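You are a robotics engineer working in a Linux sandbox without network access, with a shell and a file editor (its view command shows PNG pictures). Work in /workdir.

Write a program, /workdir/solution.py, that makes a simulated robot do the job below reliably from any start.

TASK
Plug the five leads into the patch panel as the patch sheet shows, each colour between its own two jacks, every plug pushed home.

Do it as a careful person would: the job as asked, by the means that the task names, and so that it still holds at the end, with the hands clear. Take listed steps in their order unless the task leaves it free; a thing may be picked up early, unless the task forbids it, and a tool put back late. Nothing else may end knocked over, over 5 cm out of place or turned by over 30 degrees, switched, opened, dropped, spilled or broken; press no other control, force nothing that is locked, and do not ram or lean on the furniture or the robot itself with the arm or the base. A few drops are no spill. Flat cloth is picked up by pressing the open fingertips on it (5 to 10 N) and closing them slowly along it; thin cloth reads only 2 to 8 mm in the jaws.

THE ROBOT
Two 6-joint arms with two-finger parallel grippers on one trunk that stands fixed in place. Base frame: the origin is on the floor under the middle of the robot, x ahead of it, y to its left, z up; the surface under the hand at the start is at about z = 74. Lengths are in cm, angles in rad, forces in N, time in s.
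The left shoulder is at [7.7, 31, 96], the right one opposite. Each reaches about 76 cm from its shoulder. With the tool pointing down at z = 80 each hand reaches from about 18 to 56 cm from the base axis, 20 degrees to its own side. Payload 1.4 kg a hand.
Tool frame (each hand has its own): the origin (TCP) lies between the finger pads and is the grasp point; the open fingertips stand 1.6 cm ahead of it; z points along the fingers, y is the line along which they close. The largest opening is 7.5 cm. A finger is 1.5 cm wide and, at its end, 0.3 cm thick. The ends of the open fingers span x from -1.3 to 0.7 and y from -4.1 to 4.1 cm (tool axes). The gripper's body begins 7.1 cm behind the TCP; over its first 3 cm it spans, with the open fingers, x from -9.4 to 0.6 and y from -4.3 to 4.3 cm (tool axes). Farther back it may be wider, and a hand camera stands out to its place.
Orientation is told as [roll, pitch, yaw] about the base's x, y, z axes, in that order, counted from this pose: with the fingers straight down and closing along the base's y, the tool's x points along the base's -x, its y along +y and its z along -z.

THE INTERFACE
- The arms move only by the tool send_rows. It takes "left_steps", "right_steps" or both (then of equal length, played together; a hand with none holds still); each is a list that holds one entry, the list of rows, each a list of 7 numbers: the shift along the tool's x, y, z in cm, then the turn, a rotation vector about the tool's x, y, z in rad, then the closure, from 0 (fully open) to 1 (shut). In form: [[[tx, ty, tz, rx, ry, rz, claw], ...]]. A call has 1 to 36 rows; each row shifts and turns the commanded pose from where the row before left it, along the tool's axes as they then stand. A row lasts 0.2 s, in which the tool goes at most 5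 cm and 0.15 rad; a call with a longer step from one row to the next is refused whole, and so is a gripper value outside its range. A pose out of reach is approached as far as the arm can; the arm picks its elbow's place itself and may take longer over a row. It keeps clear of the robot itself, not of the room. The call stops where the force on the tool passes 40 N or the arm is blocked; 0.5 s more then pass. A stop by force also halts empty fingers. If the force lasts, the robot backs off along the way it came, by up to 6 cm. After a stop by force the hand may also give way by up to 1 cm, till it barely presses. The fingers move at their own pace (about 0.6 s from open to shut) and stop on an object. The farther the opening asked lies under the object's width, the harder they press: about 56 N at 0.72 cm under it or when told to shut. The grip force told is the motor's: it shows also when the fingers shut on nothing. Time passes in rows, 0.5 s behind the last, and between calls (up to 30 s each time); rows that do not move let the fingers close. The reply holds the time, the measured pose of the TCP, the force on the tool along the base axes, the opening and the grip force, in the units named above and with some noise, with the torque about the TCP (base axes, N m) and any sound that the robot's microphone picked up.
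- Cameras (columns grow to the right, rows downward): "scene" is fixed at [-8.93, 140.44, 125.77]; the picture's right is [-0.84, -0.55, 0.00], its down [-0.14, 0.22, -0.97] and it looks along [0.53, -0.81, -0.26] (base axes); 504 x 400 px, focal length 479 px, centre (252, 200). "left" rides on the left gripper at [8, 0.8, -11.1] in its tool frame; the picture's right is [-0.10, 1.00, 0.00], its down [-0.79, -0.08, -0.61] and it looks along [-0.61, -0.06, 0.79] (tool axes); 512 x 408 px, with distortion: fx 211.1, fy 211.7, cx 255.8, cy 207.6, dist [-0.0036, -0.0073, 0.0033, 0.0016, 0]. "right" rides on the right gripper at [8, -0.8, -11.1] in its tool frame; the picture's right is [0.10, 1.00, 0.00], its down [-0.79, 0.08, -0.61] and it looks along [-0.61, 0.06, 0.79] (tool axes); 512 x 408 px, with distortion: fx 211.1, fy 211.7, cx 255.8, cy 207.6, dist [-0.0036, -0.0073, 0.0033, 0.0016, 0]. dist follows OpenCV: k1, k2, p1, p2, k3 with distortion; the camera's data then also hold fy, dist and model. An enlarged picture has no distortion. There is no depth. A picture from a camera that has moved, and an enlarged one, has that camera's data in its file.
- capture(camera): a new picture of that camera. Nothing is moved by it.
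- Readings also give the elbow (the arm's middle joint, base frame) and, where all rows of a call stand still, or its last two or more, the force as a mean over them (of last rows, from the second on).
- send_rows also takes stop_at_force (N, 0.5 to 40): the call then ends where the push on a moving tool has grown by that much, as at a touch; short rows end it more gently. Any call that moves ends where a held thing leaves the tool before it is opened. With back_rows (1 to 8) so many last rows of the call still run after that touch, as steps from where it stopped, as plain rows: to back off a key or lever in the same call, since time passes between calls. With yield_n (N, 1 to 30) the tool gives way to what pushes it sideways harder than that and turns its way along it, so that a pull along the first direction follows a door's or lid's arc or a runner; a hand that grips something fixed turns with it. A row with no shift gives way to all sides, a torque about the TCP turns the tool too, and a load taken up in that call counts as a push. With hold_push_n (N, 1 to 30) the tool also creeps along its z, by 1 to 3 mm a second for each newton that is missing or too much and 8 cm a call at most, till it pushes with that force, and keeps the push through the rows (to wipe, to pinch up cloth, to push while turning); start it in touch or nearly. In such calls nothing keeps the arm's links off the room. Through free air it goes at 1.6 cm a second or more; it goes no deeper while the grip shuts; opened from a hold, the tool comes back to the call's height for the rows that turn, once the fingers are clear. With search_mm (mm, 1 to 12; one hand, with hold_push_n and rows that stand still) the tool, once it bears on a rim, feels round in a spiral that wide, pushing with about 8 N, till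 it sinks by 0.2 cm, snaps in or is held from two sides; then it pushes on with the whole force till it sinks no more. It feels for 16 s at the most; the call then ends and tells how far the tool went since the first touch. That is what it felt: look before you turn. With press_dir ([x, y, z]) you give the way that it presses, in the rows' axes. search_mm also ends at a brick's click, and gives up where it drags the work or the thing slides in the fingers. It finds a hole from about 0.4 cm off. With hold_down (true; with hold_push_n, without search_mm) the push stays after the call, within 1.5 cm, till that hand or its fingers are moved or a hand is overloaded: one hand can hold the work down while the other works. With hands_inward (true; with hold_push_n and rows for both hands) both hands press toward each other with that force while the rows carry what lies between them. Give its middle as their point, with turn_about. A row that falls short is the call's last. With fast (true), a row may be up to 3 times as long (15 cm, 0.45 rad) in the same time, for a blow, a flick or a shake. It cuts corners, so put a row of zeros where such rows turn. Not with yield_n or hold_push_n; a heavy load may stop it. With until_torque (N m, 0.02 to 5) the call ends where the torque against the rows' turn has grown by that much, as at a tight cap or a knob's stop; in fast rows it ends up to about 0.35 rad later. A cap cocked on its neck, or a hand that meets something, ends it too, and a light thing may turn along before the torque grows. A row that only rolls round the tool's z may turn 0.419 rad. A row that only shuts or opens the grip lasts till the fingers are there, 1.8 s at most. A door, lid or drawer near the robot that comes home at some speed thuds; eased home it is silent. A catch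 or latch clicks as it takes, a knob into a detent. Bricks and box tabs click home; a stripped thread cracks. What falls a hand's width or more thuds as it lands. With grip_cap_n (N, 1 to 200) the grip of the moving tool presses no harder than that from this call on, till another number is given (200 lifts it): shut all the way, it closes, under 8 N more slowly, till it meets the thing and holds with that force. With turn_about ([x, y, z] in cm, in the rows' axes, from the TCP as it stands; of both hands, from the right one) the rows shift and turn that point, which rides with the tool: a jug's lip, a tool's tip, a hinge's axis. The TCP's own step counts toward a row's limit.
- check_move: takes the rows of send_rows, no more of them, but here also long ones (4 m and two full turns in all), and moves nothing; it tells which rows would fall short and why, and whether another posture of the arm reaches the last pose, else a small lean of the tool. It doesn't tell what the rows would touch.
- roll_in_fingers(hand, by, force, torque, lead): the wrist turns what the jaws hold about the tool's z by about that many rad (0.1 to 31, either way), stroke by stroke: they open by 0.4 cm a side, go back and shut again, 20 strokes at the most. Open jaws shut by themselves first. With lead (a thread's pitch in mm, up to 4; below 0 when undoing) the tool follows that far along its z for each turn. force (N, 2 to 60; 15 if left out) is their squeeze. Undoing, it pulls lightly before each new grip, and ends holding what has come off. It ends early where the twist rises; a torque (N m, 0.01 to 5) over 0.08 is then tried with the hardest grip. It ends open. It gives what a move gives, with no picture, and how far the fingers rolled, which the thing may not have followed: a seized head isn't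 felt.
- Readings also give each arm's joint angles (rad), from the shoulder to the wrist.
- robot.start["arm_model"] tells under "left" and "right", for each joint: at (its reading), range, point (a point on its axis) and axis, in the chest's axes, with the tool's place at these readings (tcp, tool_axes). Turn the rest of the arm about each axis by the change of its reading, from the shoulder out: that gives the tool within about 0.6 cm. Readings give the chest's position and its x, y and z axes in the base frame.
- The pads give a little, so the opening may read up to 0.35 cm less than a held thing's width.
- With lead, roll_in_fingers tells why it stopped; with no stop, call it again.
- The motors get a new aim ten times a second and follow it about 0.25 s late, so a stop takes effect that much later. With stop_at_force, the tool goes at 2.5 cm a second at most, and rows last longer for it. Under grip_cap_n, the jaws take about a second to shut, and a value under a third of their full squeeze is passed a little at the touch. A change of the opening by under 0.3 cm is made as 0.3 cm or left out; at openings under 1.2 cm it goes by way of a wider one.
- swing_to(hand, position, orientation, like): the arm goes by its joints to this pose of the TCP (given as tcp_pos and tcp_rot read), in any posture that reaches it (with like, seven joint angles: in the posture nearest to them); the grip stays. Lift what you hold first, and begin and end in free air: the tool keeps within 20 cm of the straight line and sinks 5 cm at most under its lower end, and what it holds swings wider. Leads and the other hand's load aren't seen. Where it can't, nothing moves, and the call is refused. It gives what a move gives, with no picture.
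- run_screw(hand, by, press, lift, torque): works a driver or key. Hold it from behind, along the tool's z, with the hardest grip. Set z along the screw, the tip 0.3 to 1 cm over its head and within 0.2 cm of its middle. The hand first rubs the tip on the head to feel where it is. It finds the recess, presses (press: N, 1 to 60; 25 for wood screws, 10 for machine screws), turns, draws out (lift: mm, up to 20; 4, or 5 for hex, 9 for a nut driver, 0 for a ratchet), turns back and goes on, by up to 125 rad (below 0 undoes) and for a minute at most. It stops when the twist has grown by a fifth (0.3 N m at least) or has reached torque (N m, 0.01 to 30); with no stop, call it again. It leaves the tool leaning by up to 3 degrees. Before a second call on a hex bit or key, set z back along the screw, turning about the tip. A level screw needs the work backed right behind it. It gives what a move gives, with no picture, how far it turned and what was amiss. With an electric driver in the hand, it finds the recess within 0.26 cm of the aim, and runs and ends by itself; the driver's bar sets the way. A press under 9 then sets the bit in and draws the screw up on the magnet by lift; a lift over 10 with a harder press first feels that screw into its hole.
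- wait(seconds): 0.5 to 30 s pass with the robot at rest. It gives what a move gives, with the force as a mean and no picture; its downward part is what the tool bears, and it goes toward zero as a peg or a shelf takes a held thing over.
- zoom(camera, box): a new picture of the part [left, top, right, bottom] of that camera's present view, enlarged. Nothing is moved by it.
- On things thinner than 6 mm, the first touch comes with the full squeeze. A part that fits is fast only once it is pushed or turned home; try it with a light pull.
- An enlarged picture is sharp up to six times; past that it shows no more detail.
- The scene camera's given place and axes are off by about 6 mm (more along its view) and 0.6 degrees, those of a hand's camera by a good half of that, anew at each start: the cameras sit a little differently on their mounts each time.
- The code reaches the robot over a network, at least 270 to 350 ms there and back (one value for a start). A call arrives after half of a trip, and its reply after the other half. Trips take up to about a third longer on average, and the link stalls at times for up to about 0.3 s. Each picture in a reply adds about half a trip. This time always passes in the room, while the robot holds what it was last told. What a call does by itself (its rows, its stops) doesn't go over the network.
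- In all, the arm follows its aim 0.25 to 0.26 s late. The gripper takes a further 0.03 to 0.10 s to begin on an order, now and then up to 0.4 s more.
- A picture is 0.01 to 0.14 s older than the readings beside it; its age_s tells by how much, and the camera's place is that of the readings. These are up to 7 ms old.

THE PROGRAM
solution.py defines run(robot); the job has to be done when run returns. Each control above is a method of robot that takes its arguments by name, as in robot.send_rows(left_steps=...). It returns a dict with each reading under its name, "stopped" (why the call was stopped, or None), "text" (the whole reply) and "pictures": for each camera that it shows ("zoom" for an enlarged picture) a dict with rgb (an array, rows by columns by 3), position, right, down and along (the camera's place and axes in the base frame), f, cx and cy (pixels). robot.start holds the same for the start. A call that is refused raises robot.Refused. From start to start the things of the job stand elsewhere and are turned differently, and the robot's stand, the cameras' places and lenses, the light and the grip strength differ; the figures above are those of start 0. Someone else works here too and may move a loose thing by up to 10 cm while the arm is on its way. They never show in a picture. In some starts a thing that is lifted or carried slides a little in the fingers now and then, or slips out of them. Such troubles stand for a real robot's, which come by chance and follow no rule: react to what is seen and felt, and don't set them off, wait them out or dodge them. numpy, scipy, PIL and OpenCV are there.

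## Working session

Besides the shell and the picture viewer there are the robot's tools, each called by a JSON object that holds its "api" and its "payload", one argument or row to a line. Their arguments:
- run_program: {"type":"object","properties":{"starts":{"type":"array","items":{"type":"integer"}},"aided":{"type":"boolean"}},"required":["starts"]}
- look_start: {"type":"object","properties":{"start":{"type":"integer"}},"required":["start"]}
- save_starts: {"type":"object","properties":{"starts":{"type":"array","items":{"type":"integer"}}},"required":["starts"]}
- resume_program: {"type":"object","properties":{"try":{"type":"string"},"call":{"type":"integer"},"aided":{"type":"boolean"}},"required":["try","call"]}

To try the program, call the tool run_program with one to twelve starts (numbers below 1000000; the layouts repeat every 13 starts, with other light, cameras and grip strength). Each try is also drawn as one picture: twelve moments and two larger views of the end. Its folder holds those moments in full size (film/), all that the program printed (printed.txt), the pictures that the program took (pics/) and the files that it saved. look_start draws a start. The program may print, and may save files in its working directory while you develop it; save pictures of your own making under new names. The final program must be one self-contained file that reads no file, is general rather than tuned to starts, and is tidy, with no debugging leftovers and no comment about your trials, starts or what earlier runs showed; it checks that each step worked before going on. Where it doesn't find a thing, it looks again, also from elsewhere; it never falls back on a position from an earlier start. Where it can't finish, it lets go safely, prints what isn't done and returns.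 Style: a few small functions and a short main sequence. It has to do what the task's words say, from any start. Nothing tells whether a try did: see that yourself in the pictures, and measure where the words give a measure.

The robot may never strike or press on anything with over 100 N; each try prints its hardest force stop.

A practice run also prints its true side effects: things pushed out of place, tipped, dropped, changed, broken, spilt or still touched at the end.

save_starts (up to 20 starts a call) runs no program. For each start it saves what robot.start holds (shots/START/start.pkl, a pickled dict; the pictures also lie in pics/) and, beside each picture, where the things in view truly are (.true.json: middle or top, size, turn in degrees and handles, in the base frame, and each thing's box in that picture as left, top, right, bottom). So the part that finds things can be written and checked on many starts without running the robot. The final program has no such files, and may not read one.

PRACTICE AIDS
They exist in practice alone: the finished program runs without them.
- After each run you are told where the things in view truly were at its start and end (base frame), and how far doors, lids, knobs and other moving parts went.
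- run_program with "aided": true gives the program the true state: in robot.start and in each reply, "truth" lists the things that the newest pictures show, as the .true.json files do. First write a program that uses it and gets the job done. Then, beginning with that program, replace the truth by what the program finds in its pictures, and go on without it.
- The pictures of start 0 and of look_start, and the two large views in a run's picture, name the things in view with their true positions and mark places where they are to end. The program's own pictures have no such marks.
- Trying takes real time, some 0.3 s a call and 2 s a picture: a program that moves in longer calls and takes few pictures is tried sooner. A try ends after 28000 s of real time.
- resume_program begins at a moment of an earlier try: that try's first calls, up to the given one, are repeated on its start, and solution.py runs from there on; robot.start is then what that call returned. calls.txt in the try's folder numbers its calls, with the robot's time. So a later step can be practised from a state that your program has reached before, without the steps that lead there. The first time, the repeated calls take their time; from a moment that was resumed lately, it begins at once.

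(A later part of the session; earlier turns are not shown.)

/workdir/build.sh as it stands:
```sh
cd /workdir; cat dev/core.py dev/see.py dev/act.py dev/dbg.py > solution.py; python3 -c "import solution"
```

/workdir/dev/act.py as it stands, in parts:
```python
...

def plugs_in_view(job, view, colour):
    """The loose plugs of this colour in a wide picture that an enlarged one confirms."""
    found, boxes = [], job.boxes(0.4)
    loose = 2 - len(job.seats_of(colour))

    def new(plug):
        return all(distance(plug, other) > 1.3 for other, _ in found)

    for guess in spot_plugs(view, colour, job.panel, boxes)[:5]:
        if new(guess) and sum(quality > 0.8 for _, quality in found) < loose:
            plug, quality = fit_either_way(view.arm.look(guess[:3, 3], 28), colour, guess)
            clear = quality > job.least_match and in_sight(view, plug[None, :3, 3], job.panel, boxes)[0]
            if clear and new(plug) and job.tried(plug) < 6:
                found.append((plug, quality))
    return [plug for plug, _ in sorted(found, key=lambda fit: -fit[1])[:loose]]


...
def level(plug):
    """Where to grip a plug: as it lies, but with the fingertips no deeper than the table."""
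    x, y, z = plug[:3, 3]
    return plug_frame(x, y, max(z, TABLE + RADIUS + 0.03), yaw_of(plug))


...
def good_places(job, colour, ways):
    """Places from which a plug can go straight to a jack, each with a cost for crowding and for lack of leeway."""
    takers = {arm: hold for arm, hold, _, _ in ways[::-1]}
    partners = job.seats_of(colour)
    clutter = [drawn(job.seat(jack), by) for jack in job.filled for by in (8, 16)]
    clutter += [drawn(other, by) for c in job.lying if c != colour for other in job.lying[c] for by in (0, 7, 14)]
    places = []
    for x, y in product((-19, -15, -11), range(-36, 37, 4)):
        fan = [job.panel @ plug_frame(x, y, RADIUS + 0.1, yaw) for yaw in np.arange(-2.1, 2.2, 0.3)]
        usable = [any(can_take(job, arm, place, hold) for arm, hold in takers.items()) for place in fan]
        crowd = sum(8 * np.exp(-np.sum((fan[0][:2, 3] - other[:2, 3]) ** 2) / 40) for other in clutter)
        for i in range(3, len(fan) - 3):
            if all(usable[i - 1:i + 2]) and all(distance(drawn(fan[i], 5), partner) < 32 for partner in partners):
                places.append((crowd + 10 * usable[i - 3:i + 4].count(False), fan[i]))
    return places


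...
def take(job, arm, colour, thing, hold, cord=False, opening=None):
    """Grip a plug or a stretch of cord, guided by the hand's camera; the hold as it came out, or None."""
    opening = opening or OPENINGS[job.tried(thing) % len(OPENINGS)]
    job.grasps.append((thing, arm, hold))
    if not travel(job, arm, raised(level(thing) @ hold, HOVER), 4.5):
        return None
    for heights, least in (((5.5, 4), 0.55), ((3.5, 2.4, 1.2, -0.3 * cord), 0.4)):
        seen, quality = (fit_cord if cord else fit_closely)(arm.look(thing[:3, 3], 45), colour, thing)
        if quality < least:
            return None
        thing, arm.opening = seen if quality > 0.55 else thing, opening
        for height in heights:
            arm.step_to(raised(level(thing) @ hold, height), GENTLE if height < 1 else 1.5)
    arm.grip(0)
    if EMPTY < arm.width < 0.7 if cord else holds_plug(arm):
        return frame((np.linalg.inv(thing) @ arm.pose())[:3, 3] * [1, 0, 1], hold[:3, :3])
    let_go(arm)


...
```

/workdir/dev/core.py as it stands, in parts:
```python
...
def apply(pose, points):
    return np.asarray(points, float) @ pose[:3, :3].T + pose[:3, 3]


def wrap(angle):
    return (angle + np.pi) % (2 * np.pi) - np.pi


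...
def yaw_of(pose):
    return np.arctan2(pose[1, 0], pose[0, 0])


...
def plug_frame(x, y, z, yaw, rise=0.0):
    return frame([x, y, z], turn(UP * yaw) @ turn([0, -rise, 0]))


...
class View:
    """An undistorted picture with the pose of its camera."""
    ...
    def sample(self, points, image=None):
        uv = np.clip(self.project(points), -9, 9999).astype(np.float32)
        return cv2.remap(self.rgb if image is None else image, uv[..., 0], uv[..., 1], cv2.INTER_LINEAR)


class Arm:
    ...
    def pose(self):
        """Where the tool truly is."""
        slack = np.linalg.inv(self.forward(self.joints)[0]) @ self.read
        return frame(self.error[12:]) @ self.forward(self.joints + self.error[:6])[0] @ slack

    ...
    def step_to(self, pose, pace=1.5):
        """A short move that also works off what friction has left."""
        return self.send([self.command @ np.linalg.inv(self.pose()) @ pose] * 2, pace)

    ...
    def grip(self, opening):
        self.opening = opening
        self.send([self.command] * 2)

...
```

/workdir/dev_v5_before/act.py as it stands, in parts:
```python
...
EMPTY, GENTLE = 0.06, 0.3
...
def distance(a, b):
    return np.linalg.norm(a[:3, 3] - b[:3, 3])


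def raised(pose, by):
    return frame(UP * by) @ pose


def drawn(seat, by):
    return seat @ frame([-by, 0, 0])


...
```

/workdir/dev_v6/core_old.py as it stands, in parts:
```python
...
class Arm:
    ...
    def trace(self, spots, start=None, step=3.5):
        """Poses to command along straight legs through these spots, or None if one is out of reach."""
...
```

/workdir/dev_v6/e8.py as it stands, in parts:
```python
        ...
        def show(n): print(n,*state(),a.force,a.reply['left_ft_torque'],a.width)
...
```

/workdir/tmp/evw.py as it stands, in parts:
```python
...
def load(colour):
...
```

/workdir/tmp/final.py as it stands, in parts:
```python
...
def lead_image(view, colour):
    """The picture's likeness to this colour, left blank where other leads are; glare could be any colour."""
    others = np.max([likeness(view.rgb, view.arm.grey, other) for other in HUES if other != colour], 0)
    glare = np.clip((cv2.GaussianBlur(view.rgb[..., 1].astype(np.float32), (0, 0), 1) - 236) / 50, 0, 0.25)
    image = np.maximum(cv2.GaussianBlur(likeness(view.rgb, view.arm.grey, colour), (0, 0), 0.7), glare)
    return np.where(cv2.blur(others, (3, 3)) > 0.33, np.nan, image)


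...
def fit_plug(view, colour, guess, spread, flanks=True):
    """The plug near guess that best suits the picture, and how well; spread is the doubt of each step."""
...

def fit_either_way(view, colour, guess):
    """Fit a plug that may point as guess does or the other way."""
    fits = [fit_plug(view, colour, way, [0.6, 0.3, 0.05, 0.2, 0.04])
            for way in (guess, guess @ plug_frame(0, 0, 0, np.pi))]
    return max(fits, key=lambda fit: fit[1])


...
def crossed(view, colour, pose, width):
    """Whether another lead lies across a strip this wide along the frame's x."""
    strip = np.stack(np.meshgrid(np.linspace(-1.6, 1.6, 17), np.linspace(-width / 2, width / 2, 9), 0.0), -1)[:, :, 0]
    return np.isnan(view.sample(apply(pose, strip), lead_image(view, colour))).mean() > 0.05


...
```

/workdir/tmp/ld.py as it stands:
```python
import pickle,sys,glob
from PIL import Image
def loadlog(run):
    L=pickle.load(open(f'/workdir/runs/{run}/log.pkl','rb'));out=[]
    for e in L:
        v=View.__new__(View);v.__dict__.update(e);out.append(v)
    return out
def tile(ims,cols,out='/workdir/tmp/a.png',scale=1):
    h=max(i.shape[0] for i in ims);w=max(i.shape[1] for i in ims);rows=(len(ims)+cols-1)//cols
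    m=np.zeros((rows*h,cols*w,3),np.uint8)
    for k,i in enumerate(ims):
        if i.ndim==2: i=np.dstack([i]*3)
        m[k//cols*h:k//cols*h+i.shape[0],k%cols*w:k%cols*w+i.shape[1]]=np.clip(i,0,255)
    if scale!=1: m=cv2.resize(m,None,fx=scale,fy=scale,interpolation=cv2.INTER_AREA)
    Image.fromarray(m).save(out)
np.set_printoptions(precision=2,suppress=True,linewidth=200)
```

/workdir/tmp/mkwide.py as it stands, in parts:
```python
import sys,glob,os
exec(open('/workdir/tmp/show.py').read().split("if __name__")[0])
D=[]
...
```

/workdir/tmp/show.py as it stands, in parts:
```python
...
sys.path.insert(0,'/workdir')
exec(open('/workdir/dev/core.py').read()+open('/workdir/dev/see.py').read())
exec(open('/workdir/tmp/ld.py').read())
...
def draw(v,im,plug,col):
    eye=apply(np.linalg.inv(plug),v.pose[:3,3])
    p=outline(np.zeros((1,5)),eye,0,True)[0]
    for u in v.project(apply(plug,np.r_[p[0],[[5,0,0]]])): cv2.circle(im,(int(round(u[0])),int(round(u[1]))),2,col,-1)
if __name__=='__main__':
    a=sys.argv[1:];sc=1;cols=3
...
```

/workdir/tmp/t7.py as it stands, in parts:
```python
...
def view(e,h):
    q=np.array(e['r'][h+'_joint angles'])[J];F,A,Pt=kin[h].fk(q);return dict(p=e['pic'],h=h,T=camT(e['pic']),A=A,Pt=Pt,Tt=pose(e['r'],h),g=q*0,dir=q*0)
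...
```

```bash
cd /workdir && grep -n "connect (, white)" runs/032_start48/trace.txt; awk '/> connect \(, white\)/{f=1} f{print} /< connect/{if(f) exit}' runs/032_start48/trace.txt | cut -c1-230 | head -120
```

```text
32:   98 > connect (, white)
   98 > connect (, white)
  104     wide #41 left white 12 [28.23 35.92 90.13]
  104      verify white #42 <29.0 23.7 74.8 y105 r1> q0.94
  104      verify white #43 <24.4 22.4 74.7 y105 r0> q0.84
  104   plans 6 of ways l0.70:9:0.00 l0.70:2:0.00 r0.70:9:0.00 r0.70:2:0.00 l0.55:2:0.00 r0.55:2:0.00 -> ('right', 2, 0.0)
  116      fit take white #44 <24.8 23.2 74.7 y105 r2> q0.99 d [ 0.68 -0.66  0.  ] [-0.   -0.03 -0.01]
  120      fit take white #45 <24.7 23.5 74.7 y105 r4> q0.98 d [0.27 0.02 0.01] [-0.   -0.02 -0.  ]
  127      steps -0.02,-0.32,-0.44 | -0.16,-0.03,0.06 | 0.23,0.38,0.42 | 0.01,-0.19,-0.22 | -0.04,-0.25,-0.28 | 0.25,0.48,0.62
  127    take right white <24.4 22.4 74.7 y105 r0> pitch,yaw [-0.7  0. ] -> [ 0.51 -0.    0.7 ] 1.33
  139    carry True T[36.4   9.28 82.53  0.   -0.7  -0.01] 1.33 dev 1.0 0.3 0.5 0.7 0.9 0.3
  142      ring #46 [ 0.   -0.19  0.08] q0.83
  142      fit aim white #46 <39.1 9.3 80.5 y-0 r-3> q0.86 d [-0.03  0.04 -0.23] [-0.    0.06  0.  ]
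  142      fit aim white #46 <39.1 9.3 80.7 y-0 r-10> q0.92 d [-0.06  0.03 -0.04] [-0.    0.18  0.  ]
  142      fit aim white #46 <39.2 9.3 80.6 y-1 r9> q-0.42 d [ 0.03  0.07 -0.2 ] [ 0.    0.05 -0.01]
  147      ring #47 [ 0.   -0.13 -0.06] q0.57
  147      fit aim white #47 <38.7 9.0 80.7 y-1 r-2> q0.99 d [-0.09 -0.02 -0.02] [ 0.    0.03 -0.  ]
  147      fit aim white #47 <38.4 9.0 80.8 y-0 r-3> q0.99 d [-0.36 -0.04  0.03] [-0.    0.05  0.  ]
  147      fit aim white #47 <38.8 8.9 80.6 y-0 r3> q0.92 d [ 0.01 -0.06 -0.21] [-0.    0.15  0.  ]
  158      push (4, 0, 0) True [-1.92  0.    0.23] [-0.1 -0.3  0.1] [-7.4, -1.4, 1.1] 1.33 dev 1.6
  164      push (6, 0.1, 0) True [-1.82  0.02 -0.37] [0.  0.9 0.7] [-5.1, 1.0, -1.0] 1.33 dev 3.1
  164      steps -0.16,-0.35,-0.43 | 0.15,-0.02,0.15 | -0.15,0.02,-0.12 | -0.20,-0.25,0.13 | -0.05,0.37,0.64 | 0.09,0.05,0.39 | -0.03,-0.27,-0.08 | 0.19,0.36,0.23 | 0.16,0.10,0.24 | -0.19,-0.36,-0.45 | 0.09,0.28,0.23
  164    enter True
  170      push (10,) True [-1.58 -0.13 -0.69] [0.5 1.2 0.7] [-10.5, -2.6, -1.1] 1.33 dev 5.4
  176      push (14,) True [-0.78 -0.49 -1.02] [ 0.6  0.8 -0.2] [-12.0, -2.2, -3.6] 1.33 dev 7.3
  182      push (18,) True [ 1.7  -1.12 -0.25] [ 1.1 -1.9 -2.7] [-12.7, -2.5, -2.5] 1.33 dev 7.9
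  189      push (21,) True [ 1.82 -1.21 -0.24] [ 0.5 -1.6 -2.3] [-17.6, -3.1, -1.3] 1.33 dev 9.8
  195      push (24,) True [ 1.9  -1.26 -0.2 ] [ 0.5 -1.5 -2.4] [-19.8, -2.7, -2.0] 1.33 dev 11.3
  201      push (28,) True [ 2.02 -1.4  -0.18] [-0.2 -1.9 -2.5] [-26.1, -3.4, -1.8] 1.33 dev 13.3
  203      push (0,) True [ 0.18 -0.46 -0.83] [-0.5  0.3 -0.2] [-0.4, -1.8, -0.7] 1.33 dev 0.8
  203    snapped False
  209      push (-3,) True [-1.24 -0.12 -0.99] [-1.1  2.8  2. ] [-0.1, -0.3, 0.9] 1.33 dev 0.6
  211      push (0,) True [-3.98 -0.42 -0.95] [-0.9  1.3  0.4] [0.6, 0.9, -0.2] 1.33 dev 0.8
  222    carry True T[32.42  7.89 78.38  0.   -0.7   0.29] 1.33 dev 0.5 0.6 0.6 1.5
  229    laid (<33.0 8.1 74.8 y17 r0>, <24.4 22.4 74.8 y105 r0>) (<34.0 8.9 78.4 y16 r2>)
  237     wide #48 left white 5 [35.05 10.26 94.23]
  237      verify white #49 <29.8 18.0 74.7 y62 r-0> q0.99
  237      verify white #50 <33.3 6.3 74.8 y-73 r-0> q0.99
  237   plans 9 of ways l0.70:9:0.00 l0.70:2:0.00 r0.70:9:0.00 r0.70:2:0.00 l0.55:2:0.00 r0.55:2:0.00 -> ('left', 2, 0.0)
  244      fit take white #51 <33.6 6.4 74.8 y-72 r-1> q0.90 d [-0.06  0.31 -0.  ] [-0.    0.02  0.01]
  248      fit take white #52 <33.5 6.2 74.7 y-73 r-0> q0.93 d [ 0.13 -0.16 -0.  ] [-0.   -0.02 -0.01]
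  255      steps 0.04,0.25,0.03 | -0.04,0.07,-0.06 | -0.15,0.27,-0.22 | 0.22,-0.09,0.22 | -0.05,0.11,-0.02 | 0.05,-0.06,0.17
  255    take left white <33.3 6.3 74.8 y-73 r-0> pitch,yaw [-0.7  0. ] -> [0.09 0.   0.19] 1.32
  263    carry True T[35.99  9.28 82.02  0.   -0.7  -0.01] 1.32 dev 0.6 0.4 0.2 0.2
  267      ring #53 [ 0.    0.17 -0.07] q0.48
  267      fit aim white #53 <39.1 9.0 80.8 y-0 r1> q0.92 d [ 0.01 -0.06  0.03] [-0. -0. -0.]
  267      fit aim white #53 <38.8 8.9 80.4 y-0 r-2> q-0.60 d [-0.28 -0.14 -0.34] [ 0.    0.04 -0.  ]
  267      fit aim white #53 <39.3 9.0 80.7 y-0 r2> q0.92 d [ 0.2  -0.07 -0.07] [ 0.    0.18 -0.  ]
  278      push (4, 0, 0) True [-1.82  0.04  0.15] [-0.6 -0.7  0.2] [-3.5, 0.5, -2.4] 1.32 dev 2.6
  278      steps -0.43,0.31,-0.44 | 0.23,-0.26,0.11 | 0.03,0.06,-0.04 | -0.04,0.08,0.00 | 0.04,-0.09,0.00 | 0.06,0.04,0.04 | -0.08,-0.13,-0.08 | 0.06,0.04,0.05 | -0.18,0.09,-0.10
  278    enter True
  284      push (10,) True [-0.36  0.02  0.17] [ 0.6 -1.7  0.5] [-6.6, -0.7, -1.3] 1.32 dev 6.3
  290    ! left push {'heard': 'snap'} [45.72  9.51 82.16  0.02 -0.72 -0.01]
  290      push (14,) True [0.76 0.08 0.26] [ 0.9 -1.1  0.4] [-13.9, -1.8, 2.2] 1.32 dev 9.5
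  296      push (18,) True [0.84 0.08 0.32] [ 1.2 -1.2  0.7] [-15.8, -1.2, 1.8] 1.32 dev 12.3
  298      push (0,) True [ 0.4  -0.01  0.08] [ 0.4 -0.8  0.1] [-0.6, -0.6, 2.9] 1.32 dev 0.2
  298    snapped True
  303      seen #54 white 0.01
  303    gap 2 0.01
  307     wide #55 left white 11 [29.1   9.83 90.22]
  307      verify white #56 <30.4 17.6 74.7 y92 r-0> q1.00
  307   plans 1 of ways l0.70:9:0.00 r0.70:9:0.00 -> ('right', 9, 0.0)
  319      fit take white #57 <30.7 17.9 74.7 y92 r-0> q0.99 d [ 0.31 -0.29 -0.  ] [ 0.   -0.    0.01]
  323      fit take white #58 <30.8 18.0 74.7 y92 r1> q0.99 d [ 0.1  -0.12  0.  ] [-0.   -0.02 -0.01]
  330      steps -0.17,-0.01,-0.04 | -0.06,-0.06,-0.05 | -0.06,-0.01,-0.03 | -0.01,-0.14,-0.19 | -0.02,-0.09,-0.18 | 0.28,0.45,0.60
  330    take right white <30.4 17.6 74.7 y92 r-0> pitch,yaw [-0.7  0. ] -> [ 0.44 -0.    0.57] 1.3
  342    carry True T[36.27 -1.22 79.    0.   -0.7  -0.01] 1.3 dev 1.3 0.1 0.4 0.4 0.7 0.6 1.1
  346      ring #59 [ 0.   -0.2  -0.02] q0.79
  346      fit aim white #59 <39.1 -1.2 77.5 y-0 r1> q0.81 d [-0.02  0.    0.15] [-0.   -0.02 -0.  ]
  346      fit aim white #59 <39.0 -1.2 77.3 y-0 r-0> q-0.39 d [-0.09 -0.01 -0.04] [-0.    0.    0.01]
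  346      fit aim white #59 <38.8 -1.2 76.9 y-1 r11> q-0.06 d [-0.38  0.05 -0.39] [ 0.    0.02 -0.  ]
  357      push (4, 0, 0) True [-1.71 -0.01  0.28] [ 0.5 -0.8 -0.3] [-2.4, 0.0, -1.4] 1.3 dev 2.6
  357      steps -0.22,-0.48,-0.18 | 0.18,0.04,0.12 | 0.07,0.07,-0.05 | -0.07,0.03,-0.01 | 0.06,0.03,0.10 | -0.06,-0.05,-0.05 | -0.12,-0.11,-0.07 | 0.08,0.14,0.13 | -0.17,-0.08,-0.14
  357    enter True
  363      push (10,) True [-0.3  -0.05  0.27] [ 1.6 -1.5 -0.8] [-7.6, -1.5, -2.6] 1.3 dev 6.2
  369      push (14,) True [ 0.42 -0.17  0.17] [ 1.5 -0.4 -0.3] [-14.6, -3.0, 0.7] 1.32 dev 9.6
  376      push (18,) True [ 0.64 -0.2   0.26] [ 1.1 -0.9 -0.5] [-18.2, -2.8, 0.0] 1.33 dev 12.1
  382      push (21,) True [ 0.76 -0.27  0.3 ] [ 1.6 -1.  -0.3] [-21.2, -2.8, -0.7] 1.33 dev 14.0
  388      push (24,) True [ 0.84 -0.31  0.34] [ 1.2 -1.2 -0.6] [-23.4, -3.8, 0.0] 1.33 dev 15.9
  394      push (28,) True [ 0.98 -0.38  0.43] [ 1.5 -1.5 -0.6] [-27.2, -3.7, 0.0] 1.33 dev 18.4
  396      push (0,) True [0.08 0.22 0.07] [1.5 0.  0.4] [-1.6, -2.3, 0.3] 1.33 dev 0.4
  396    snapped False
  402      push (-3,) True [2.37 0.43 0.09] [ 3.3 -3.  -1.2] [10.0, -0.1, -7.4] 1.33 dev 3.9
  407    ! right push {'stopped': 'stopped in row 18 (right hand): the held thing left the tool; the commanded pose is now the measured one'} [36.66 -1.65 77.26 -0.18 -0.58  0.15]
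  407      push (-6,) False [-2.77 -0.4  -1.62] [-8.8  5.4  2.9] [-0.8, -1.9, 0.2] 0.0 dev 0.0
  408      push (0,) True [-8.48  0.35 -0.06] [-0.5  0.3  0.6] [-0.7, 0.5, -0.4] 0.0 dev 0.5
  415      seen #60 white 0.82
  415    gap 9 0.82
  415 > press_again (, 9, 0.82, 0)
  424      fit take white #61 <45.2 -1.3 77.6 y-0 r-1> q0.90 d [ 0.11  0.02 -0.  ] [ 0.    0.02 -0.  ]
  428      fit take white #62 <45.3 -1.2 77.6 y-0 r0> q0.91 d [ 0.12  0.04 -0.  ] [ 0.   -0.02  0.  ]
  436      steps -0.08,0.13,-0.05 | 0.00,0.11,-0.08 | -0.10,0.17,-0.07 | -0.06,0.10,0.03 | 0.18,-0.01,0.12 | 0.10,0.01,0.21
  436    take left white <45.1 -1.3 77.6 y-0 r0> pitch,yaw [-0.7  0. ] -> [0.09 0.   0.14] 1.3
  442      push (10,) True [0.04 0.31 0.09] [ 2.1 -0.8  0.3] [-9.7, -1.1, 2.9] 1.3 dev 6.4
  448    ! left push {'heard': 'snap'} [45.62 -1.   78.67  0.04 -0.73 -0.02]
  448      push (14,) True [0.72 0.32 0.13] [ 1.9 -1.7  0.8] [-12.0, -2.5, 2.0] 1.3 dev 8.8
  454      push (18,) True [0.88 0.37 0.2 ] [ 1.9 -2.2  1.1] [-17.5, -2.9, 2.0] 1.3 dev 11.3
  456      push (0,) True [0.37 0.18 0.03] [ 1.1 -1.1  0.3] [-1.7, 1.4, -0.4] 1.3 dev 0.4
  456    snapped True
  459 < press_again True
  468      seen #63 white 0.07
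  468    gap 9 0.07
  468 < connect None
```

```bash
cd /workdir && cat > tmp/t60.py <<'E'
import sys,glob,re,numpy as np
np.set_printoptions(precision=2,suppress=True,linewidth=200)
rows=[]
for p in sys.argv[1:]:
  for d in sorted(glob.glob('/workdir/runs/%s_start*'%p)):
    L=open(d+'/trace.txt').read().split('\n')
    for i,l in enumerate(L):
        m=re.search(r' take (left|right) (\w+) <(.*?)> pitch,yaw \[(.*?)\] -> (\[.*?\]|None) ([\d.]+)',l)
        if m and 'steps' in L[i-1]:
            st=[np.array(s.split(','),float) for s in L[i-1].split('steps')[1].split('|') if s.strip()]
            if len(st)<6: continue
            # following aim
            aim=None
            for k in range(i+1,min(i+8,len(L))):
                a=re.search(r'fit aim (\w+) #(\d+) <.*> q(-?[\d.]+) d \[(.*?)\] \[(.*?)\]',L[k])
                if a: aim=(a.group(2),a.group(3),a.group(4),a.group(5));break
            rows.append((d.split('/')[-1],m.group(1),m.group(3),m.group(4),m.group(5),m.group(6),st,aim))
print(len(rows))
z=np.array([r[6][-1][2] for r in rows]);print(np.percentile(z,[1,5,25,50,75,90,95,99]))
z=np.array([r[6][-2][2] for r in rows]);print(np.percentile(z,[1,5,25,50,75,90,95,99]))
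for r in rows:
    if r[6][-1][2]>.4: print(r[0],r[1],r[2],r[3],r[4],r[5],'| z',[s[2] for s in r[6]],r[6][-1],r[7])
E
python3 tmp/t60.py 028 029 032 | sed 's/np.float64//g' | cut -c1-260
```

```text
259
[-0.21 -0.12 -0.01  0.08  0.18  0.33  0.38  0.62]
[-0.5  -0.25 -0.08 -0.01  0.09  0.21  0.33  0.61]
028_start35 left 35.4 -11.1 74.8 y-71 r-1 -0.7  0.  None 2.26 | z [(0.02), (0.09), (-0.02), (0.35), (0.7), (1.21)] [ 0.75 -0.67  1.21] None
028_start35 left 34.5 -5.7 74.8 y-72 r0 -0.7  0.  [0.04 0.   0.19] 0.2 | z [(-0.02), (-0.08), (0.06), (-0.05), (0.11), (0.48)] [0.04 0.   0.48] None
028_start36 left 34.7 -14.8 74.8 y-65 r-3 -0.7  0.  [0.73 0.   0.84] 1.33 | z [(-0.39), (-0.05), (0.55), (-0.01), (0.55), (0.69)] [ 0.84 -0.17  0.69] None
029_start40 right 29.8 20.3 74.8 y123 r-1 -0.7  0.  [0.03 0.   0.47] 1.3 | z [(-0.47), (0.27), (0.28), (-0.27), (0.25), (0.42)] [-0.05 -0.13  0.42] ('40', '0.61', '-0.06  0.02 -0.39', '-0.    0.02  0.  ')
029_start41 left 35.5 -16.5 74.8 y-53 r-1 -0.7  0.  [0.48 0.   0.47] 1.34 | z [(-0.42), (-0.11), (0.26), (-0.18), (0.07), (0.41)] [ 0.23 -0.35  0.41] ('69', '0.97', '-0.03 -0.06  0.18', ' 0.   -0.01  0.  ')
032_start46 left 39.7 -21.5 74.7 y-49 r0 -0.7  0.  [ 0.49 -0.    0.57] 1.32 | z [(-0.29), (0.2), (0.14), (-0.24), (-0.31), (0.57)] [ 0.24 -0.33  0.57] ('67', '0.97', '0.01 0.01 0.11', '-0.  0.  0.')
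032_start48 right 24.4 22.4 74.7 y105 r0 -0.7  0.  [ 0.51 -0.    0.7 ] 1.33 | z [(-0.44), (0.06), (0.42), (-0.22), (-0.28), (0.62)] [0.25 0.48 0.62] ('46', '0.86', '-0.03  0.04 -0.23', '-0.    0.06  0.  ')
032_start48 right 30.4 17.6 74.7 y92 r-0 -0.7  0.  [ 0.44 -0.    0.57] 1.3 | z [(-0.04), (-0.05), (-0.03), (-0.19), (-0.18), (0.6)] [0.28 0.45 0.6 ] ('59', '0.81', '-0.02  0.    0.15', '-0.   -0.02 -0.  ')
032_start48 left 33.5 -3.4 74.8 y-77 r0 -0.7  0.  [-0.07 -0.    0.17] 0.25 | z [(0.03), (-0.07), (-0.09), (0.12), (0.06), (0.47)] [-0.06  0.02  0.47] None
032_start51 right 33.4 21.6 74.8 y120 r-0 -0.7  0.  [ 0.04 -0.    0.35] 1.33 | z [(1.93), (-0.62), (-0.81), (0.07), (0.88), (0.44)] [0.27 0.15 0.44] ('46', '1.00', '-0.02 -0.09  0.04', '-0.   -0.03 -0.  ')
032_start54 left 35.6 -16.5 74.8 y-54 r-2 -0.7  0.  [ 0.61 -0.    0.67] 1.36 | z [(-0.05), (-0.09), (-0.5), (-0.03), (-0.0), (0.62)] [ 0.26 -0.47  0.62] ('69', '0.89', ' 0.05 -0.06 -0.15', '-0.    0.15  0.  ')
032_start54 left 38.9 -18.9 74.8 y-14 r-1 -0.7  0.  [ 0.52 -0.    0.48] 1.36 | z [(-0.77), (0.14), (0.0), (-0.05), (-0.11), (0.47)] [ 0.39 -0.32  0.47] ('101', '0.91', ' 0.02 -0.06  0.19', '-0.   -0.01 -0.  ')
```

```bash
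cd /workdir && python3 tmp/show.py -c3 -s0.8 032_start48 45 58 032_start46 66 032_start54 68 100 029_start41 68
```

```text
(no output)
```

View /workdir/tmp/a.png

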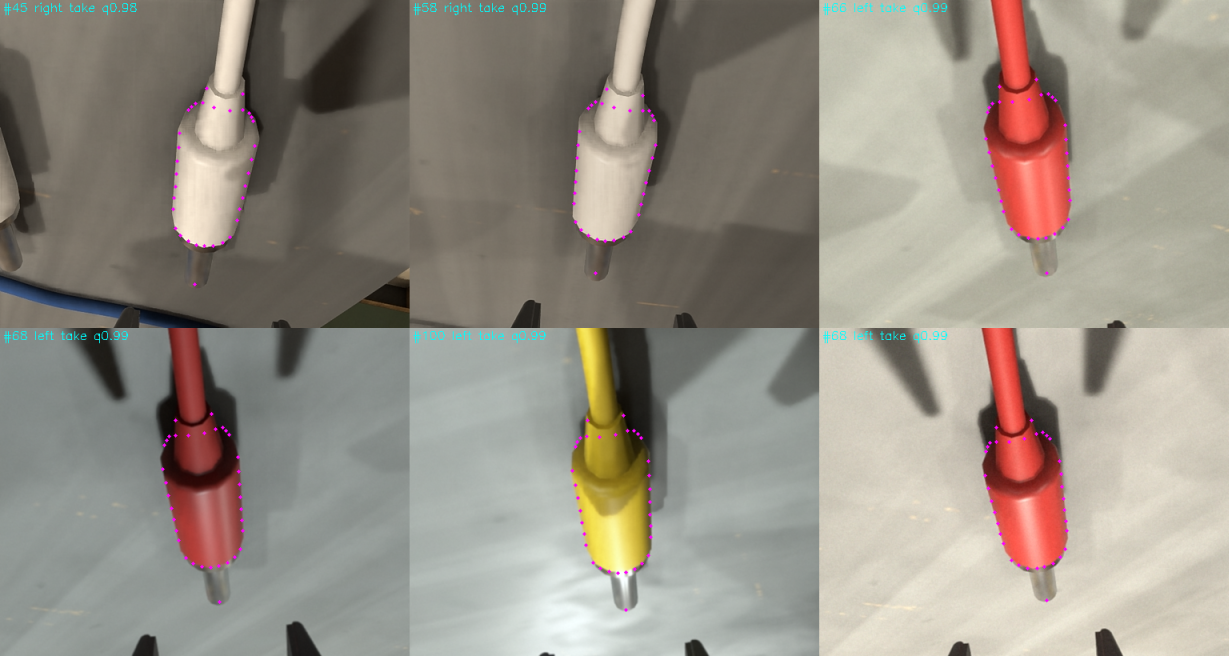

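```bash
cd /workdir && python3 - <<'E'
s=open('dev/act.py').read()
old="""            arm.step_to(raised(level(thing) @ hold, height), GENTLE if height < 1 else 1.5)
    arm.grip(0)
"""
new="""            arm.step_to(raised(level(thing) @ hold, height), GENTLE if height < 1 else 1.5)
    if not cord and distance(arm.pose(), level(thing) @ hold) > 0.5:
        arm.step_to(level(thing) @ hold, GENTLE)
    arm.grip(0)
"""
assert old in s
s=s.replace(old,new)
old="distance(drawn(fan[i], 5), partner) < 32"
assert old in s
s=s.replace(old,"distance(drawn(fan[i], 5), partner) < 29")
open('dev/act.py','w').write(s)
E
sh build.sh; awk '/> connect \(, white\)/{f=1} f{print} /< connect/{if(f) exit}' runs/032_start50/trace.txt | cut -c1-200 | grep -v "push\|fit aim" | head -90
```

```text
   93 > connect (, white)
   97     wide #37 left white 7 [29.09 10.21 89.71]
   97      verify white #38 <27.1 22.9 74.7 y-110 r-1> q0.87
   97      verify white #39 <31.6 21.1 74.7 y70 r-3> q0.86
   97   plans 7 of ways l0.70:9:0.00 l0.70:2:0.00 r0.70:9:0.00 r0.70:2:0.00 l0.55:2:0.00 r0.55:2:0.00 -> ('left', 2, 0.0)
  106      fit take white #40 <31.7 21.4 74.7 y70 r-3> q0.86 d [ 0.25  0.01 -0.  ] [-0.   -0.   -0.01]
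  110      fit take white #41 <31.8 21.6 74.7 y71 r-1> q0.82 d [ 0.3   0.01 -0.01] [ 0.   -0.04  0.02]
  118      steps 0.10,-0.22,0.08 | 0.12,-0.12,0.00 | -0.08,0.08,-0.05 | 0.09,0.10,0.12 | -0.00,0.06,0.05 | 0.02,0.12,0.28
  118    take left white <31.6 21.1 74.7 y70 r-3> pitch,yaw [-0.7  0. ] -> [0.1  0.   0.35] 1.38
  127    carry True T[35.05  9.35 82.18  0.   -0.7   0.  ] 1.38 dev 0.4 0.3 0.2 0.3 0.3 0.2
  131      ring #42 [ 0.    0.21 -0.  ] q0.79
  142      steps -0.67,0.23,-0.46 | 0.06,-0.14,0.10 | 0.15,-0.18,0.08 | -0.01,-0.12,0.16 | -0.06,-0.08,-0.00 | 0.11,0.05,0.02 | -0.15,0.10,-0.05 | 0.15,-0.12,0.13 | -0.10,-0.07,-0.04
  142    enter True
  168    snapped True
  173      seen #43 white -0.04
  173    gap 2 -0.04
  177     wide #44 left white 10 [29.01 10.12 90.41]
  177      verify white #45 <26.9 23.0 74.8 y-110 r-1> q0.87
  177   plans 0 of ways l0.70:9:0.00 r0.70:9:0.00 -> None
  191      fit take white #46 <26.7 21.8 74.7 y-109 r-4> q0.54 d [ 1.18  0.21 -0.  ] [-0.    0.04  0.  ]
  191      steps 
  191    take left white <26.9 23.0 74.8 y-110 r-1> pitch,yaw [-0.55  0.  ] -> None 4.47
  198     wide #47 left white 9 [28.97 10.22 90.52]
  198      verify white #48 <26.9 23.0 74.7 y-110 r-1> q0.85
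  198   plans 0 of ways l0.70:9:0.00 r0.70:9:0.00 -> None
  212      fit take white #49 <27.0 22.4 74.7 y-109 r-4> q0.28 d [ 0.57  0.28 -0.  ] [-0.    0.05  0.01]
  212      steps 
  212    take left white <26.9 23.0 74.7 y-110 r-1> pitch,yaw [-0.35  0.  ] -> None 4.47
  218     wide #50 left white 11 [28.89 10.31 90.38]
  218      verify white #51 <26.9 23.0 74.8 y-110 r-1> q0.87
  218   plans 0 of ways l0.70:9:0.00 r0.70:9:0.00 -> None
  232      fit take white #52 <27.0 21.8 74.7 y-101 r-2> q0.43 d [1.13 0.43 0.  ] [-0.    0.02  0.16]
  232      steps 
  232    take left white <26.9 23.0 74.8 y-110 r-1> pitch,yaw [-0.05  0.  ] -> None 4.47
  239     wide #53 left white 9 [28.92 10.18 90.56]
  239      verify white #54 <27.0 23.0 74.8 y-110 r-1> q0.87
  239   plans 0 of ways l0.70:9:0.00 r0.70:9:0.00 -> None
  239   free_cord #53 white ()
  239   plans 0 of ways l0.70:9:0.00 r0.70:9:0.00 -> None
  257      fit take white #55 <27.6 23.3 74.8 y-109 r-3> q0.91 d [-0.47  0.56 -0.  ] [-0.    0.03  0.02]
  260      fit take white #56 <27.9 23.2 74.8 y-109 r-3> q0.89 d [-0.03  0.25  0.  ] [ 0.    0.   -0.01]
  268      steps -0.40,-0.07,-0.41 | 0.09,0.40,0.38 | -0.01,0.03,-0.09 | -0.11,-0.22,-0.38 | 0.15,0.38,0.34 | 0.13,0.32,0.21
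  268    take right white <27.0 23.0 74.8 y-110 r-1> pitch,yaw [-0.7   3.14] -> [-0.4   0.    0.21] 1.33
  277    carry True T[31.75 20.34 77.89  0.   -0.7   2.25] 1.33 dev 0.7 0.1 0.8 0.3 0.5
  283    laid (<32.0 20.1 74.8 y-51 r0>, <27.0 23.0 74.8 y-110 r0>) (<32.0 20.6 77.4 y-51 r-0>)
  293     wide #57 left white 11 [28.94 10.33 90.4 ]
  293      verify white #58 <31.0 21.1 74.7 y84 r-1> q0.98
  293   plans 1 of ways l0.70:9:0.00 r0.70:9:0.00 -> ('right', 9, 0.0)
  306      fit take white #59 <31.6 21.6 74.7 y85 r-2> q0.97 d [ 0.57 -0.58 -0.  ] [-0.    0.03  0.01]
  309      fit take white #60 <31.9 21.5 74.7 y84 r-1> q0.97 d [-0.03 -0.29 -0.  ] [-0.   -0.03 -0.01]
  317      steps -0.28,-0.16,-0.43 | 0.12,0.48,0.36 | 0.06,0.14,0.21 | 0.06,0.11,-0.17 | 0.10,0.12,0.26 | 0.02,0.05,0.12
  317    take right white <31.0 21.1 74.7 y84 r-1> pitch,yaw [-0.7  0. ] -> [0.03 0.   0.15] 1.35
  329    carry True T[35.03 -1.15 78.58  0.   -0.7   0.  ] 1.35 dev 1.5 0.2 0.5 0.5 0.8 0.6 1.1
  333      ring #61 [ 0.   -0.24 -0.02] q0.61
  343      steps -0.11,-0.31,0.08 | 0.09,0.19,0.18 | 0.01,0.02,0.02 | -0.10,0.25,-0.02 | -0.03,-0.14,0.03 | 0.01,0.01,0.17 | -0.07,0.10,-0.05 | 0.03,-0.07,0.02 | -0.09,-0.02,0.08
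  343    enter True
  364    snapped True
  369      seen #62 white -0.06
  369    gap 9 -0.06
  369 < connect None
```

```bash
cd /workdir && python3 tmp/show.py -c4 -s0.7 032_start50 44 45 46 49 52 55 56 41
```

```text
(no output)
```

View /workdir/tmp/a.png

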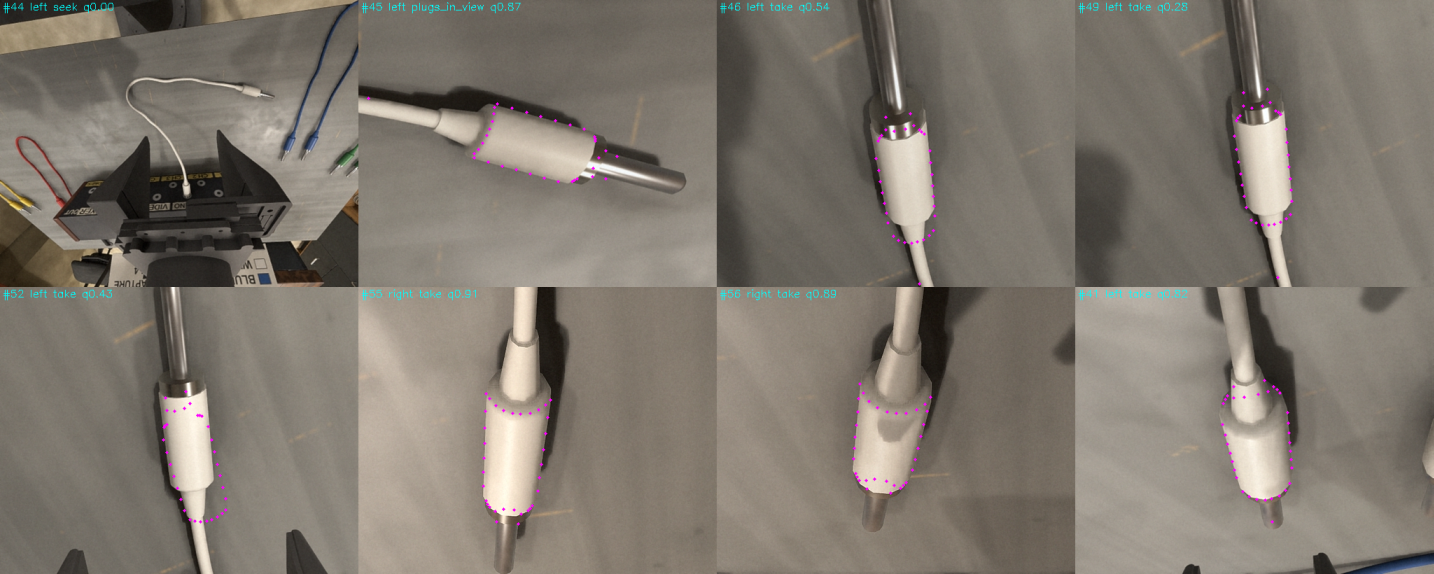

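```bash
cd /workdir && cat > tmp/t61.py <<'E'
import sys,glob,os
exec(open('/workdir/tmp/show.py').read().split("if __name__")[0])
out=[]
for p in sys.argv[1:]:
  for d in sorted(glob.glob('/workdir/runs/%s_start*'%p)):
    run=os.path.basename(d)
    L=loadlog(run)
    for v in L:
        if v.tag=='plugs_in_view' and getattr(v,'colour','')=='white' and v.q>.6:
            out.append((run,v.n if hasattr(v,'n') else L.index(v),dict(v.__dict__)))
pickle.dump(out,open('/workdir/tmp/whites.pkl','wb'));print(len(out))
E
python3 tmp/t61.py 027 028 029 032
cat > tmp/t62.py <<'E'
import sys,glob,os
exec(open('/workdir/tmp/show.py').read().split("if __name__")[0])
class A: pass
W=pickle.load(open('/workdir/tmp/whites.pkl','rb'));res=[]
for run,n,e in W:
    v=View.__new__(View);v.__dict__.update(e);v.rgb=cv2.imdecode(v.jpg,1);v.arm=A();v.arm.grey=v.grey
    fits=[fit_plug(v,'white',way,[0.6,0.3,0.05,0.2,0.04]) for way in (v.guess,v.guess@plug_frame(0,0,0,np.pi))]
    fits.sort(key=lambda f:-f[1])
    im=lead_image(v,'white');p=fits[0][0]
    def strip(a,b): return v.sample(apply(p,[[[x,y,0] for x in np.linspace(a,b,8)] for y in (-.15,0,.15)]),im)
    c,s=strip(-3.3,-2.2),strip(2.6,4.4)
    c2,s2=strip(-4.4,-2.6),strip(2.2,3.3)
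    res.append((run,n,fits[0][1],fits[1][1],np.nanmedian(c)-np.nanmedian(s),np.nanmedian(s2)-np.nanmedian(c2)))
    if fits[0][1]-fits[1][1]<.15 or res[-1][4]<.15: print(run,n,'%.2f %.2f | %.2f %.2f'%res[-1][2:])
print(np.percentile([r[4] for r in res],[1,5,25,50,75]))
E
time python3 tmp/t62.py
```

```text
186
027_start26 29 1.00 0.87 | 0.67 -0.52
027_start26 38 0.94 0.83 | 0.66 -0.50
027_start27 36 0.97 0.83 | 0.75 -0.38
027_start27 37 0.94 0.83 | 0.99 -0.84
027_start27 45 0.99 0.91 | 0.26 0.24
027_start28 26 0.96 0.83 | 1.18 -1.14
027_start28 27 0.97 0.83 | 1.00 -0.83
027_start30 32 0.91 0.89 | 0.91 -0.68
027_start30 39 0.95 0.84 | 1.10 -0.91
027_start30 40 0.92 0.83 | 0.87 -0.77
027_start30 46 0.96 0.84 | 0.98 -0.91
027_start31 38 0.97 0.82 | 0.63 -0.39
027_start31 48 0.64 0.57 | 0.93 4.06
027_start32 29 0.99 0.84 | 0.58 -0.49
027_start32 34 0.99 0.85 | 0.53 -0.47
027_start32 41 0.79 0.70 | 0.38 -0.32
027_start33 28 0.81 0.78 | 0.87 -0.68
027_start33 29 0.95 0.84 | 0.71 -0.55
028_start34 32 0.95 0.82 | 0.74 -0.63
028_start35 33 0.93 0.91 | 0.91 -1.03
028_start35 34 0.95 0.90 | 0.90 -0.95
028_start36 43 0.64 0.61 | 0.56 -0.11
029_start37 31 0.93 0.88 | 0.51 -0.34
029_start37 32 0.88 0.79 | 0.59 -0.24
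029_start37 39 0.92 0.86 | 0.45 -0.25
029_start37 40 0.88 0.86 | 0.05 0.35
029_start37 46 0.89 0.87 | 0.03 0.44
029_start37 50 0.99 0.89 | 0.51 -0.40
029_start38 37 0.99 0.87 | 5.51 5.16
029_start40 28 0.93 0.80 | 0.92 -0.93
029_start40 37 0.93 0.83 | 1.00 -0.97
029_start40 43 0.95 0.88 | 0.65 -0.49
029_start40 50 0.95 0.81 | 0.44 -0.28
029_start42 40 0.93 0.79 | 0.79 -0.65
029_start43 34 0.92 0.88 | -0.01 0.05
029_start43 44 0.94 0.82 | 0.92 -0.89
029_start43 50 0.96 0.82 | 0.95 -0.81
029_start44 48 0.60 0.48 | 1.15 -0.92
029_start44 52 0.62 0.55 | 0.67 -0.99
029_start44 61 0.84 0.83 | -0.43 0.45
032_start45 34 1.00 0.86 | 0.48 -0.65
032_start45 41 0.90 0.76 | 0.67 -0.66
032_start46 28 0.85 0.81 | 0.76 -0.76
032_start46 29 0.94 0.85 | 0.65 -0.46
032_start47 28 0.94 0.84 | 0.56 -0.39
032_start48 34 0.91 0.85 | 0.88 -0.99
032_start48 35 0.94 0.91 | 0.86 -0.89
032_start49 44 0.69 0.66 | 1.20 -1.07
032_start50 30 0.93 0.88 | 0.41 -0.11
032_start50 31 0.81 0.75 | 0.65 -0.09
032_start50 38 0.87 0.80 | 0.12 0.33
032_start50 39 0.86 0.79 | 0.40 -0.23
032_start50 45 0.87 0.81 | 0.12 0.39
032_start50 48 0.85 0.85 | 0.13 0.39
032_start50 51 0.87 0.82 | 0.15 0.36
032_start50 54 0.87 0.83 | 0.12 0.41
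032_start51 35 0.93 0.82 | 0.76 -0.78
032_start51 42 1.00 0.85 | 5.28 -0.28
032_start51 43 1.00 0.94 | 5.26 4.67
032_start52 28 0.97 0.84 | 0.44 -0.27
032_start52 37 0.98 0.70 | 0.09 -0.14
032_start53 30 0.66 0.59 | 0.90 -0.92
032_start53 31 0.82 0.70 | 1.05 -1.15
032_start53 41 0.86 0.73 | 1.43 -1.37
032_start55 30 0.99 0.85 | 0.56 -0.63
032_start55 39 0.88 0.83 | 0.71 -0.34
032_start56 35 0.95 0.91 | 0.08 0.07
032_start56 42 0.95 0.84 | 1.07 -0.95
032_start56 43 0.96 0.84 | 1.13 -0.96
032_start56 49 0.96 0.84 | 1.11 -1.00
[0.03 0.13 0.47 0.71 0.92]
real	0m25.490s
user	0m25.418s
sys	0m0.444s
```

```bash
cd /workdir && cat > tmp/t63.py <<'E'
import sys,glob,os
exec(open('/workdir/tmp/show.py').read().split("if __name__")[0])
class A: pass
W=pickle.load(open('/workdir/tmp/whites.pkl','rb'));res=[];ims=[]
def strip(a,b,w): return np.stack(np.meshgrid(np.linspace(a,b,9),np.linspace(-w,w,5),0.0),-1)[:,:,0]
for run,n,e in W:
    v=View.__new__(View);v.__dict__.update(e);v.rgb=cv2.imdecode(v.jpg,1);v.arm=A();v.arm.grey=v.grey
    fits=[fit_plug(v,'white',way,[0.6,0.3,0.05,0.2,0.04]) for way in (v.guess,v.guess@plug_frame(0,0,0,np.pi))]
    fits.sort(key=lambda f:-f[1])
    im=lead_image(v,'white');cs=[]
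    for p,q in fits:
        c,s=(np.median(v.sample(apply(p,st),im)) for st in (strip(-3.2,-2,.15),strip(2.2,3.6,.24)))
        cs.append(np.clip(np.nan_to_num(c-s),-.5,.5))
    m=[f[1]+.4*c for f,c in zip(fits,cs)]
    if m[0]-m[1]<.15:
        print(run,n,'%.2f %.2f | %.2f %.2f | %.2f'%(fits[0][1],fits[1][1],*cs,m[0]-m[1]))
        i=v.rgb.copy();draw(v,i,fits[int(m[1]>m[0])][0],(255,0,255));cv2.putText(i,'%s %d %.2f'%(run,n,m[0]-m[1]),(3,20),0,.8,(0,255,255),2);ims.append(i)
tile(ims[:24],6,scale=.45)
E
time python3 tmp/t63.py
```

```text
027_start27 36 0.97 0.83 | 0.00 0.00 | 0.13
027_start31 48 0.64 0.57 | 0.00 0.00 | 0.07
028_start36 43 0.64 0.61 | 0.00 0.50 | -0.18
029_start37 40 0.88 0.86 | 0.05 0.43 | -0.13
029_start37 46 0.89 0.87 | -0.03 0.48 | -0.18
029_start43 34 0.92 0.88 | 0.04 0.50 | -0.15
029_start44 48 0.60 0.48 | 0.50 0.46 | 0.14
029_start44 61 0.84 0.83 | -0.39 0.50 | -0.35
032_start49 44 0.69 0.66 | 0.50 0.50 | 0.04
032_start50 30 0.93 0.88 | 0.18 0.21 | 0.03
032_start50 38 0.87 0.80 | 0.10 0.50 | -0.09
032_start50 45 0.87 0.81 | 0.04 0.45 | -0.11
032_start50 48 0.85 0.85 | 0.03 0.41 | -0.15
032_start50 51 0.87 0.82 | 0.04 0.50 | -0.13
032_start50 54 0.87 0.83 | 0.02 0.50 | -0.15
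032_start56 35 0.95 0.91 | 0.17 0.50 | -0.09
real	0m23.696s
user	0m23.536s
sys	0m0.480s
```

View /workdir/tmp/a.png

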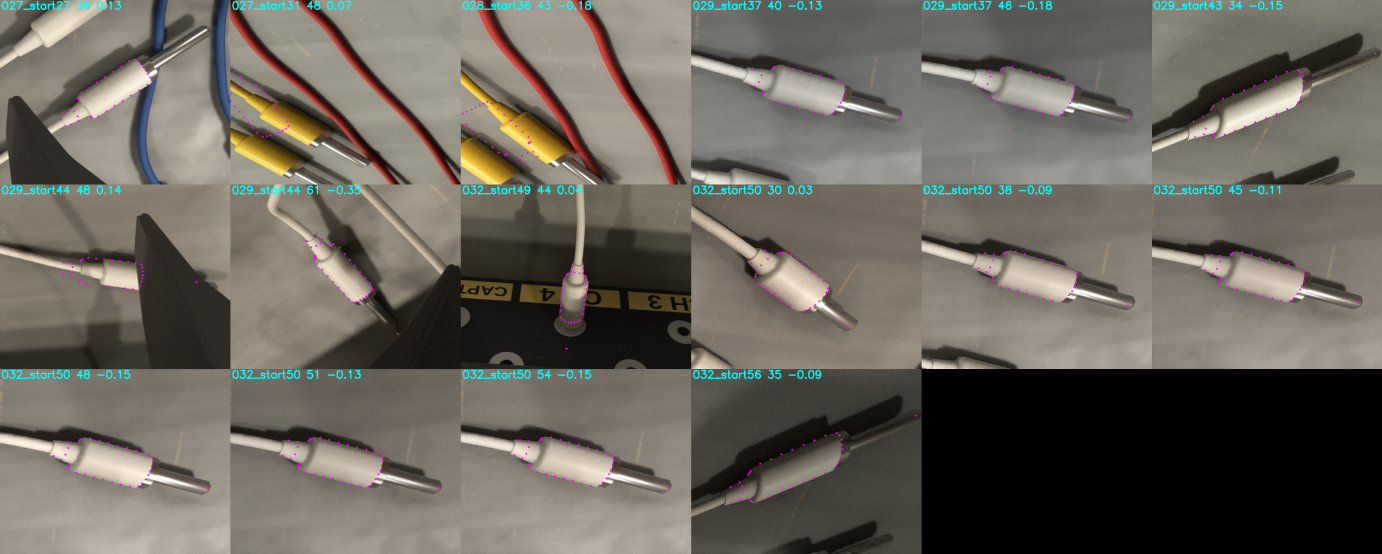

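```bash
cd /workdir && python3 - <<'E'
s=open('dev/see.py').read()
old='''def fit_either_way(view, colour, guess):
    """Fit a plug that may point as guess does or the other way."""
    fits = [fit_plug(view, colour, way, [0.6, 0.3, 0.05, 0.2, 0.04])
            for way in (guess, guess @ plug_frame(0, 0, 0, np.pi))]
    return max(fits, key=lambda fit: fit[1])
'''
new='''def strip_of(view, colour, pose, start, end, width):
    """The likeness to this colour over a strip along the frame's x."""
    strip = np.stack(np.meshgrid(np.linspace(start, end, 17), np.linspace(-width / 2, width / 2, 9), 0.0), -1)[:, :, 0]
    return view.sample(apply(pose, strip), lead_image(view, colour))


def fit_either_way(view, colour, guess):
    """Fit a plug that may point as guess does or the other way; its cord has the colour, its shaft has not."""
    def merit(fit):
        cord, shaft = (np.median(strip_of(view, colour, fit[0], *part)) for part in ((-3.2, -2, 0.3), (2.2, 3.6, 0.48)))
        return fit[1] + 0.4 * np.clip(np.nan_to_num(cord - shaft), -0.5, 0.5)

    ways = guess, guess @ plug_frame(0, 0, 0, np.pi)
    return max((fit_plug(view, colour, way, [0.6, 0.3, 0.05, 0.2, 0.04]) for way in ways), key=merit)
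'''
assert old in s;s=s.replace(old,new)
old='''    strip = np.stack(np.meshgrid(np.linspace(-1.6, 1.6, 17), np.linspace(-width / 2, width / 2, 9), 0.0), -1)[:, :, 0]
    return np.isnan(view.sample(apply(pose, strip), lead_image(view, colour))).mean() > 0.05
'''
new='''    return np.isnan(strip_of(view, colour, pose, -1.6, 1.6, width)).mean() > 0.05
'''
assert old in s;s=s.replace(old,new)
open('dev/see.py','w').write(s)
E
cat > tmp/t64.py <<'E'
import sys,glob,os
exec(open('/workdir/tmp/show.py').read().split("if __name__")[0])
class A: pass
n=0
for d in sorted(glob.glob('/workdir/runs/032_start*')):
    run=os.path.basename(d)
    for i,v in enumerate(loadlog(run)):
        if v.tag=='plugs_in_view' and hasattr(v,'fit') and v.q>.6:
            v.rgb=cv2.imdecode(v.jpg,1);v.arm=A();v.arm.grey=v.grey;n+=1
            p,q=fit_either_way(v,v.colour,v.guess)
            if abs(wrap(yaw_of(p)-yaw_of(v.fit)))>.3: print(run,i,v.colour,'%.2f -> %.2f'%(v.q,q))
print(n)
E
time python3 tmp/t64.py; cat dev/core.py dev/see.py dev/act.py > tmp/final.py; python3 tmp/lint.py tmp/final.py; sh build.sh
```

```text
032_start50 45 white 0.87 -> 0.81
032_start50 48 white 0.85 -> 0.85
032_start50 51 white 0.87 -> 0.82
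032_start50 54 white 0.87 -> 0.83
032_start56 35 white 0.95 -> 0.91
316
unused []
long outline 29
real	0m41.498s
user	0m41.437s
sys	0m0.539s
```

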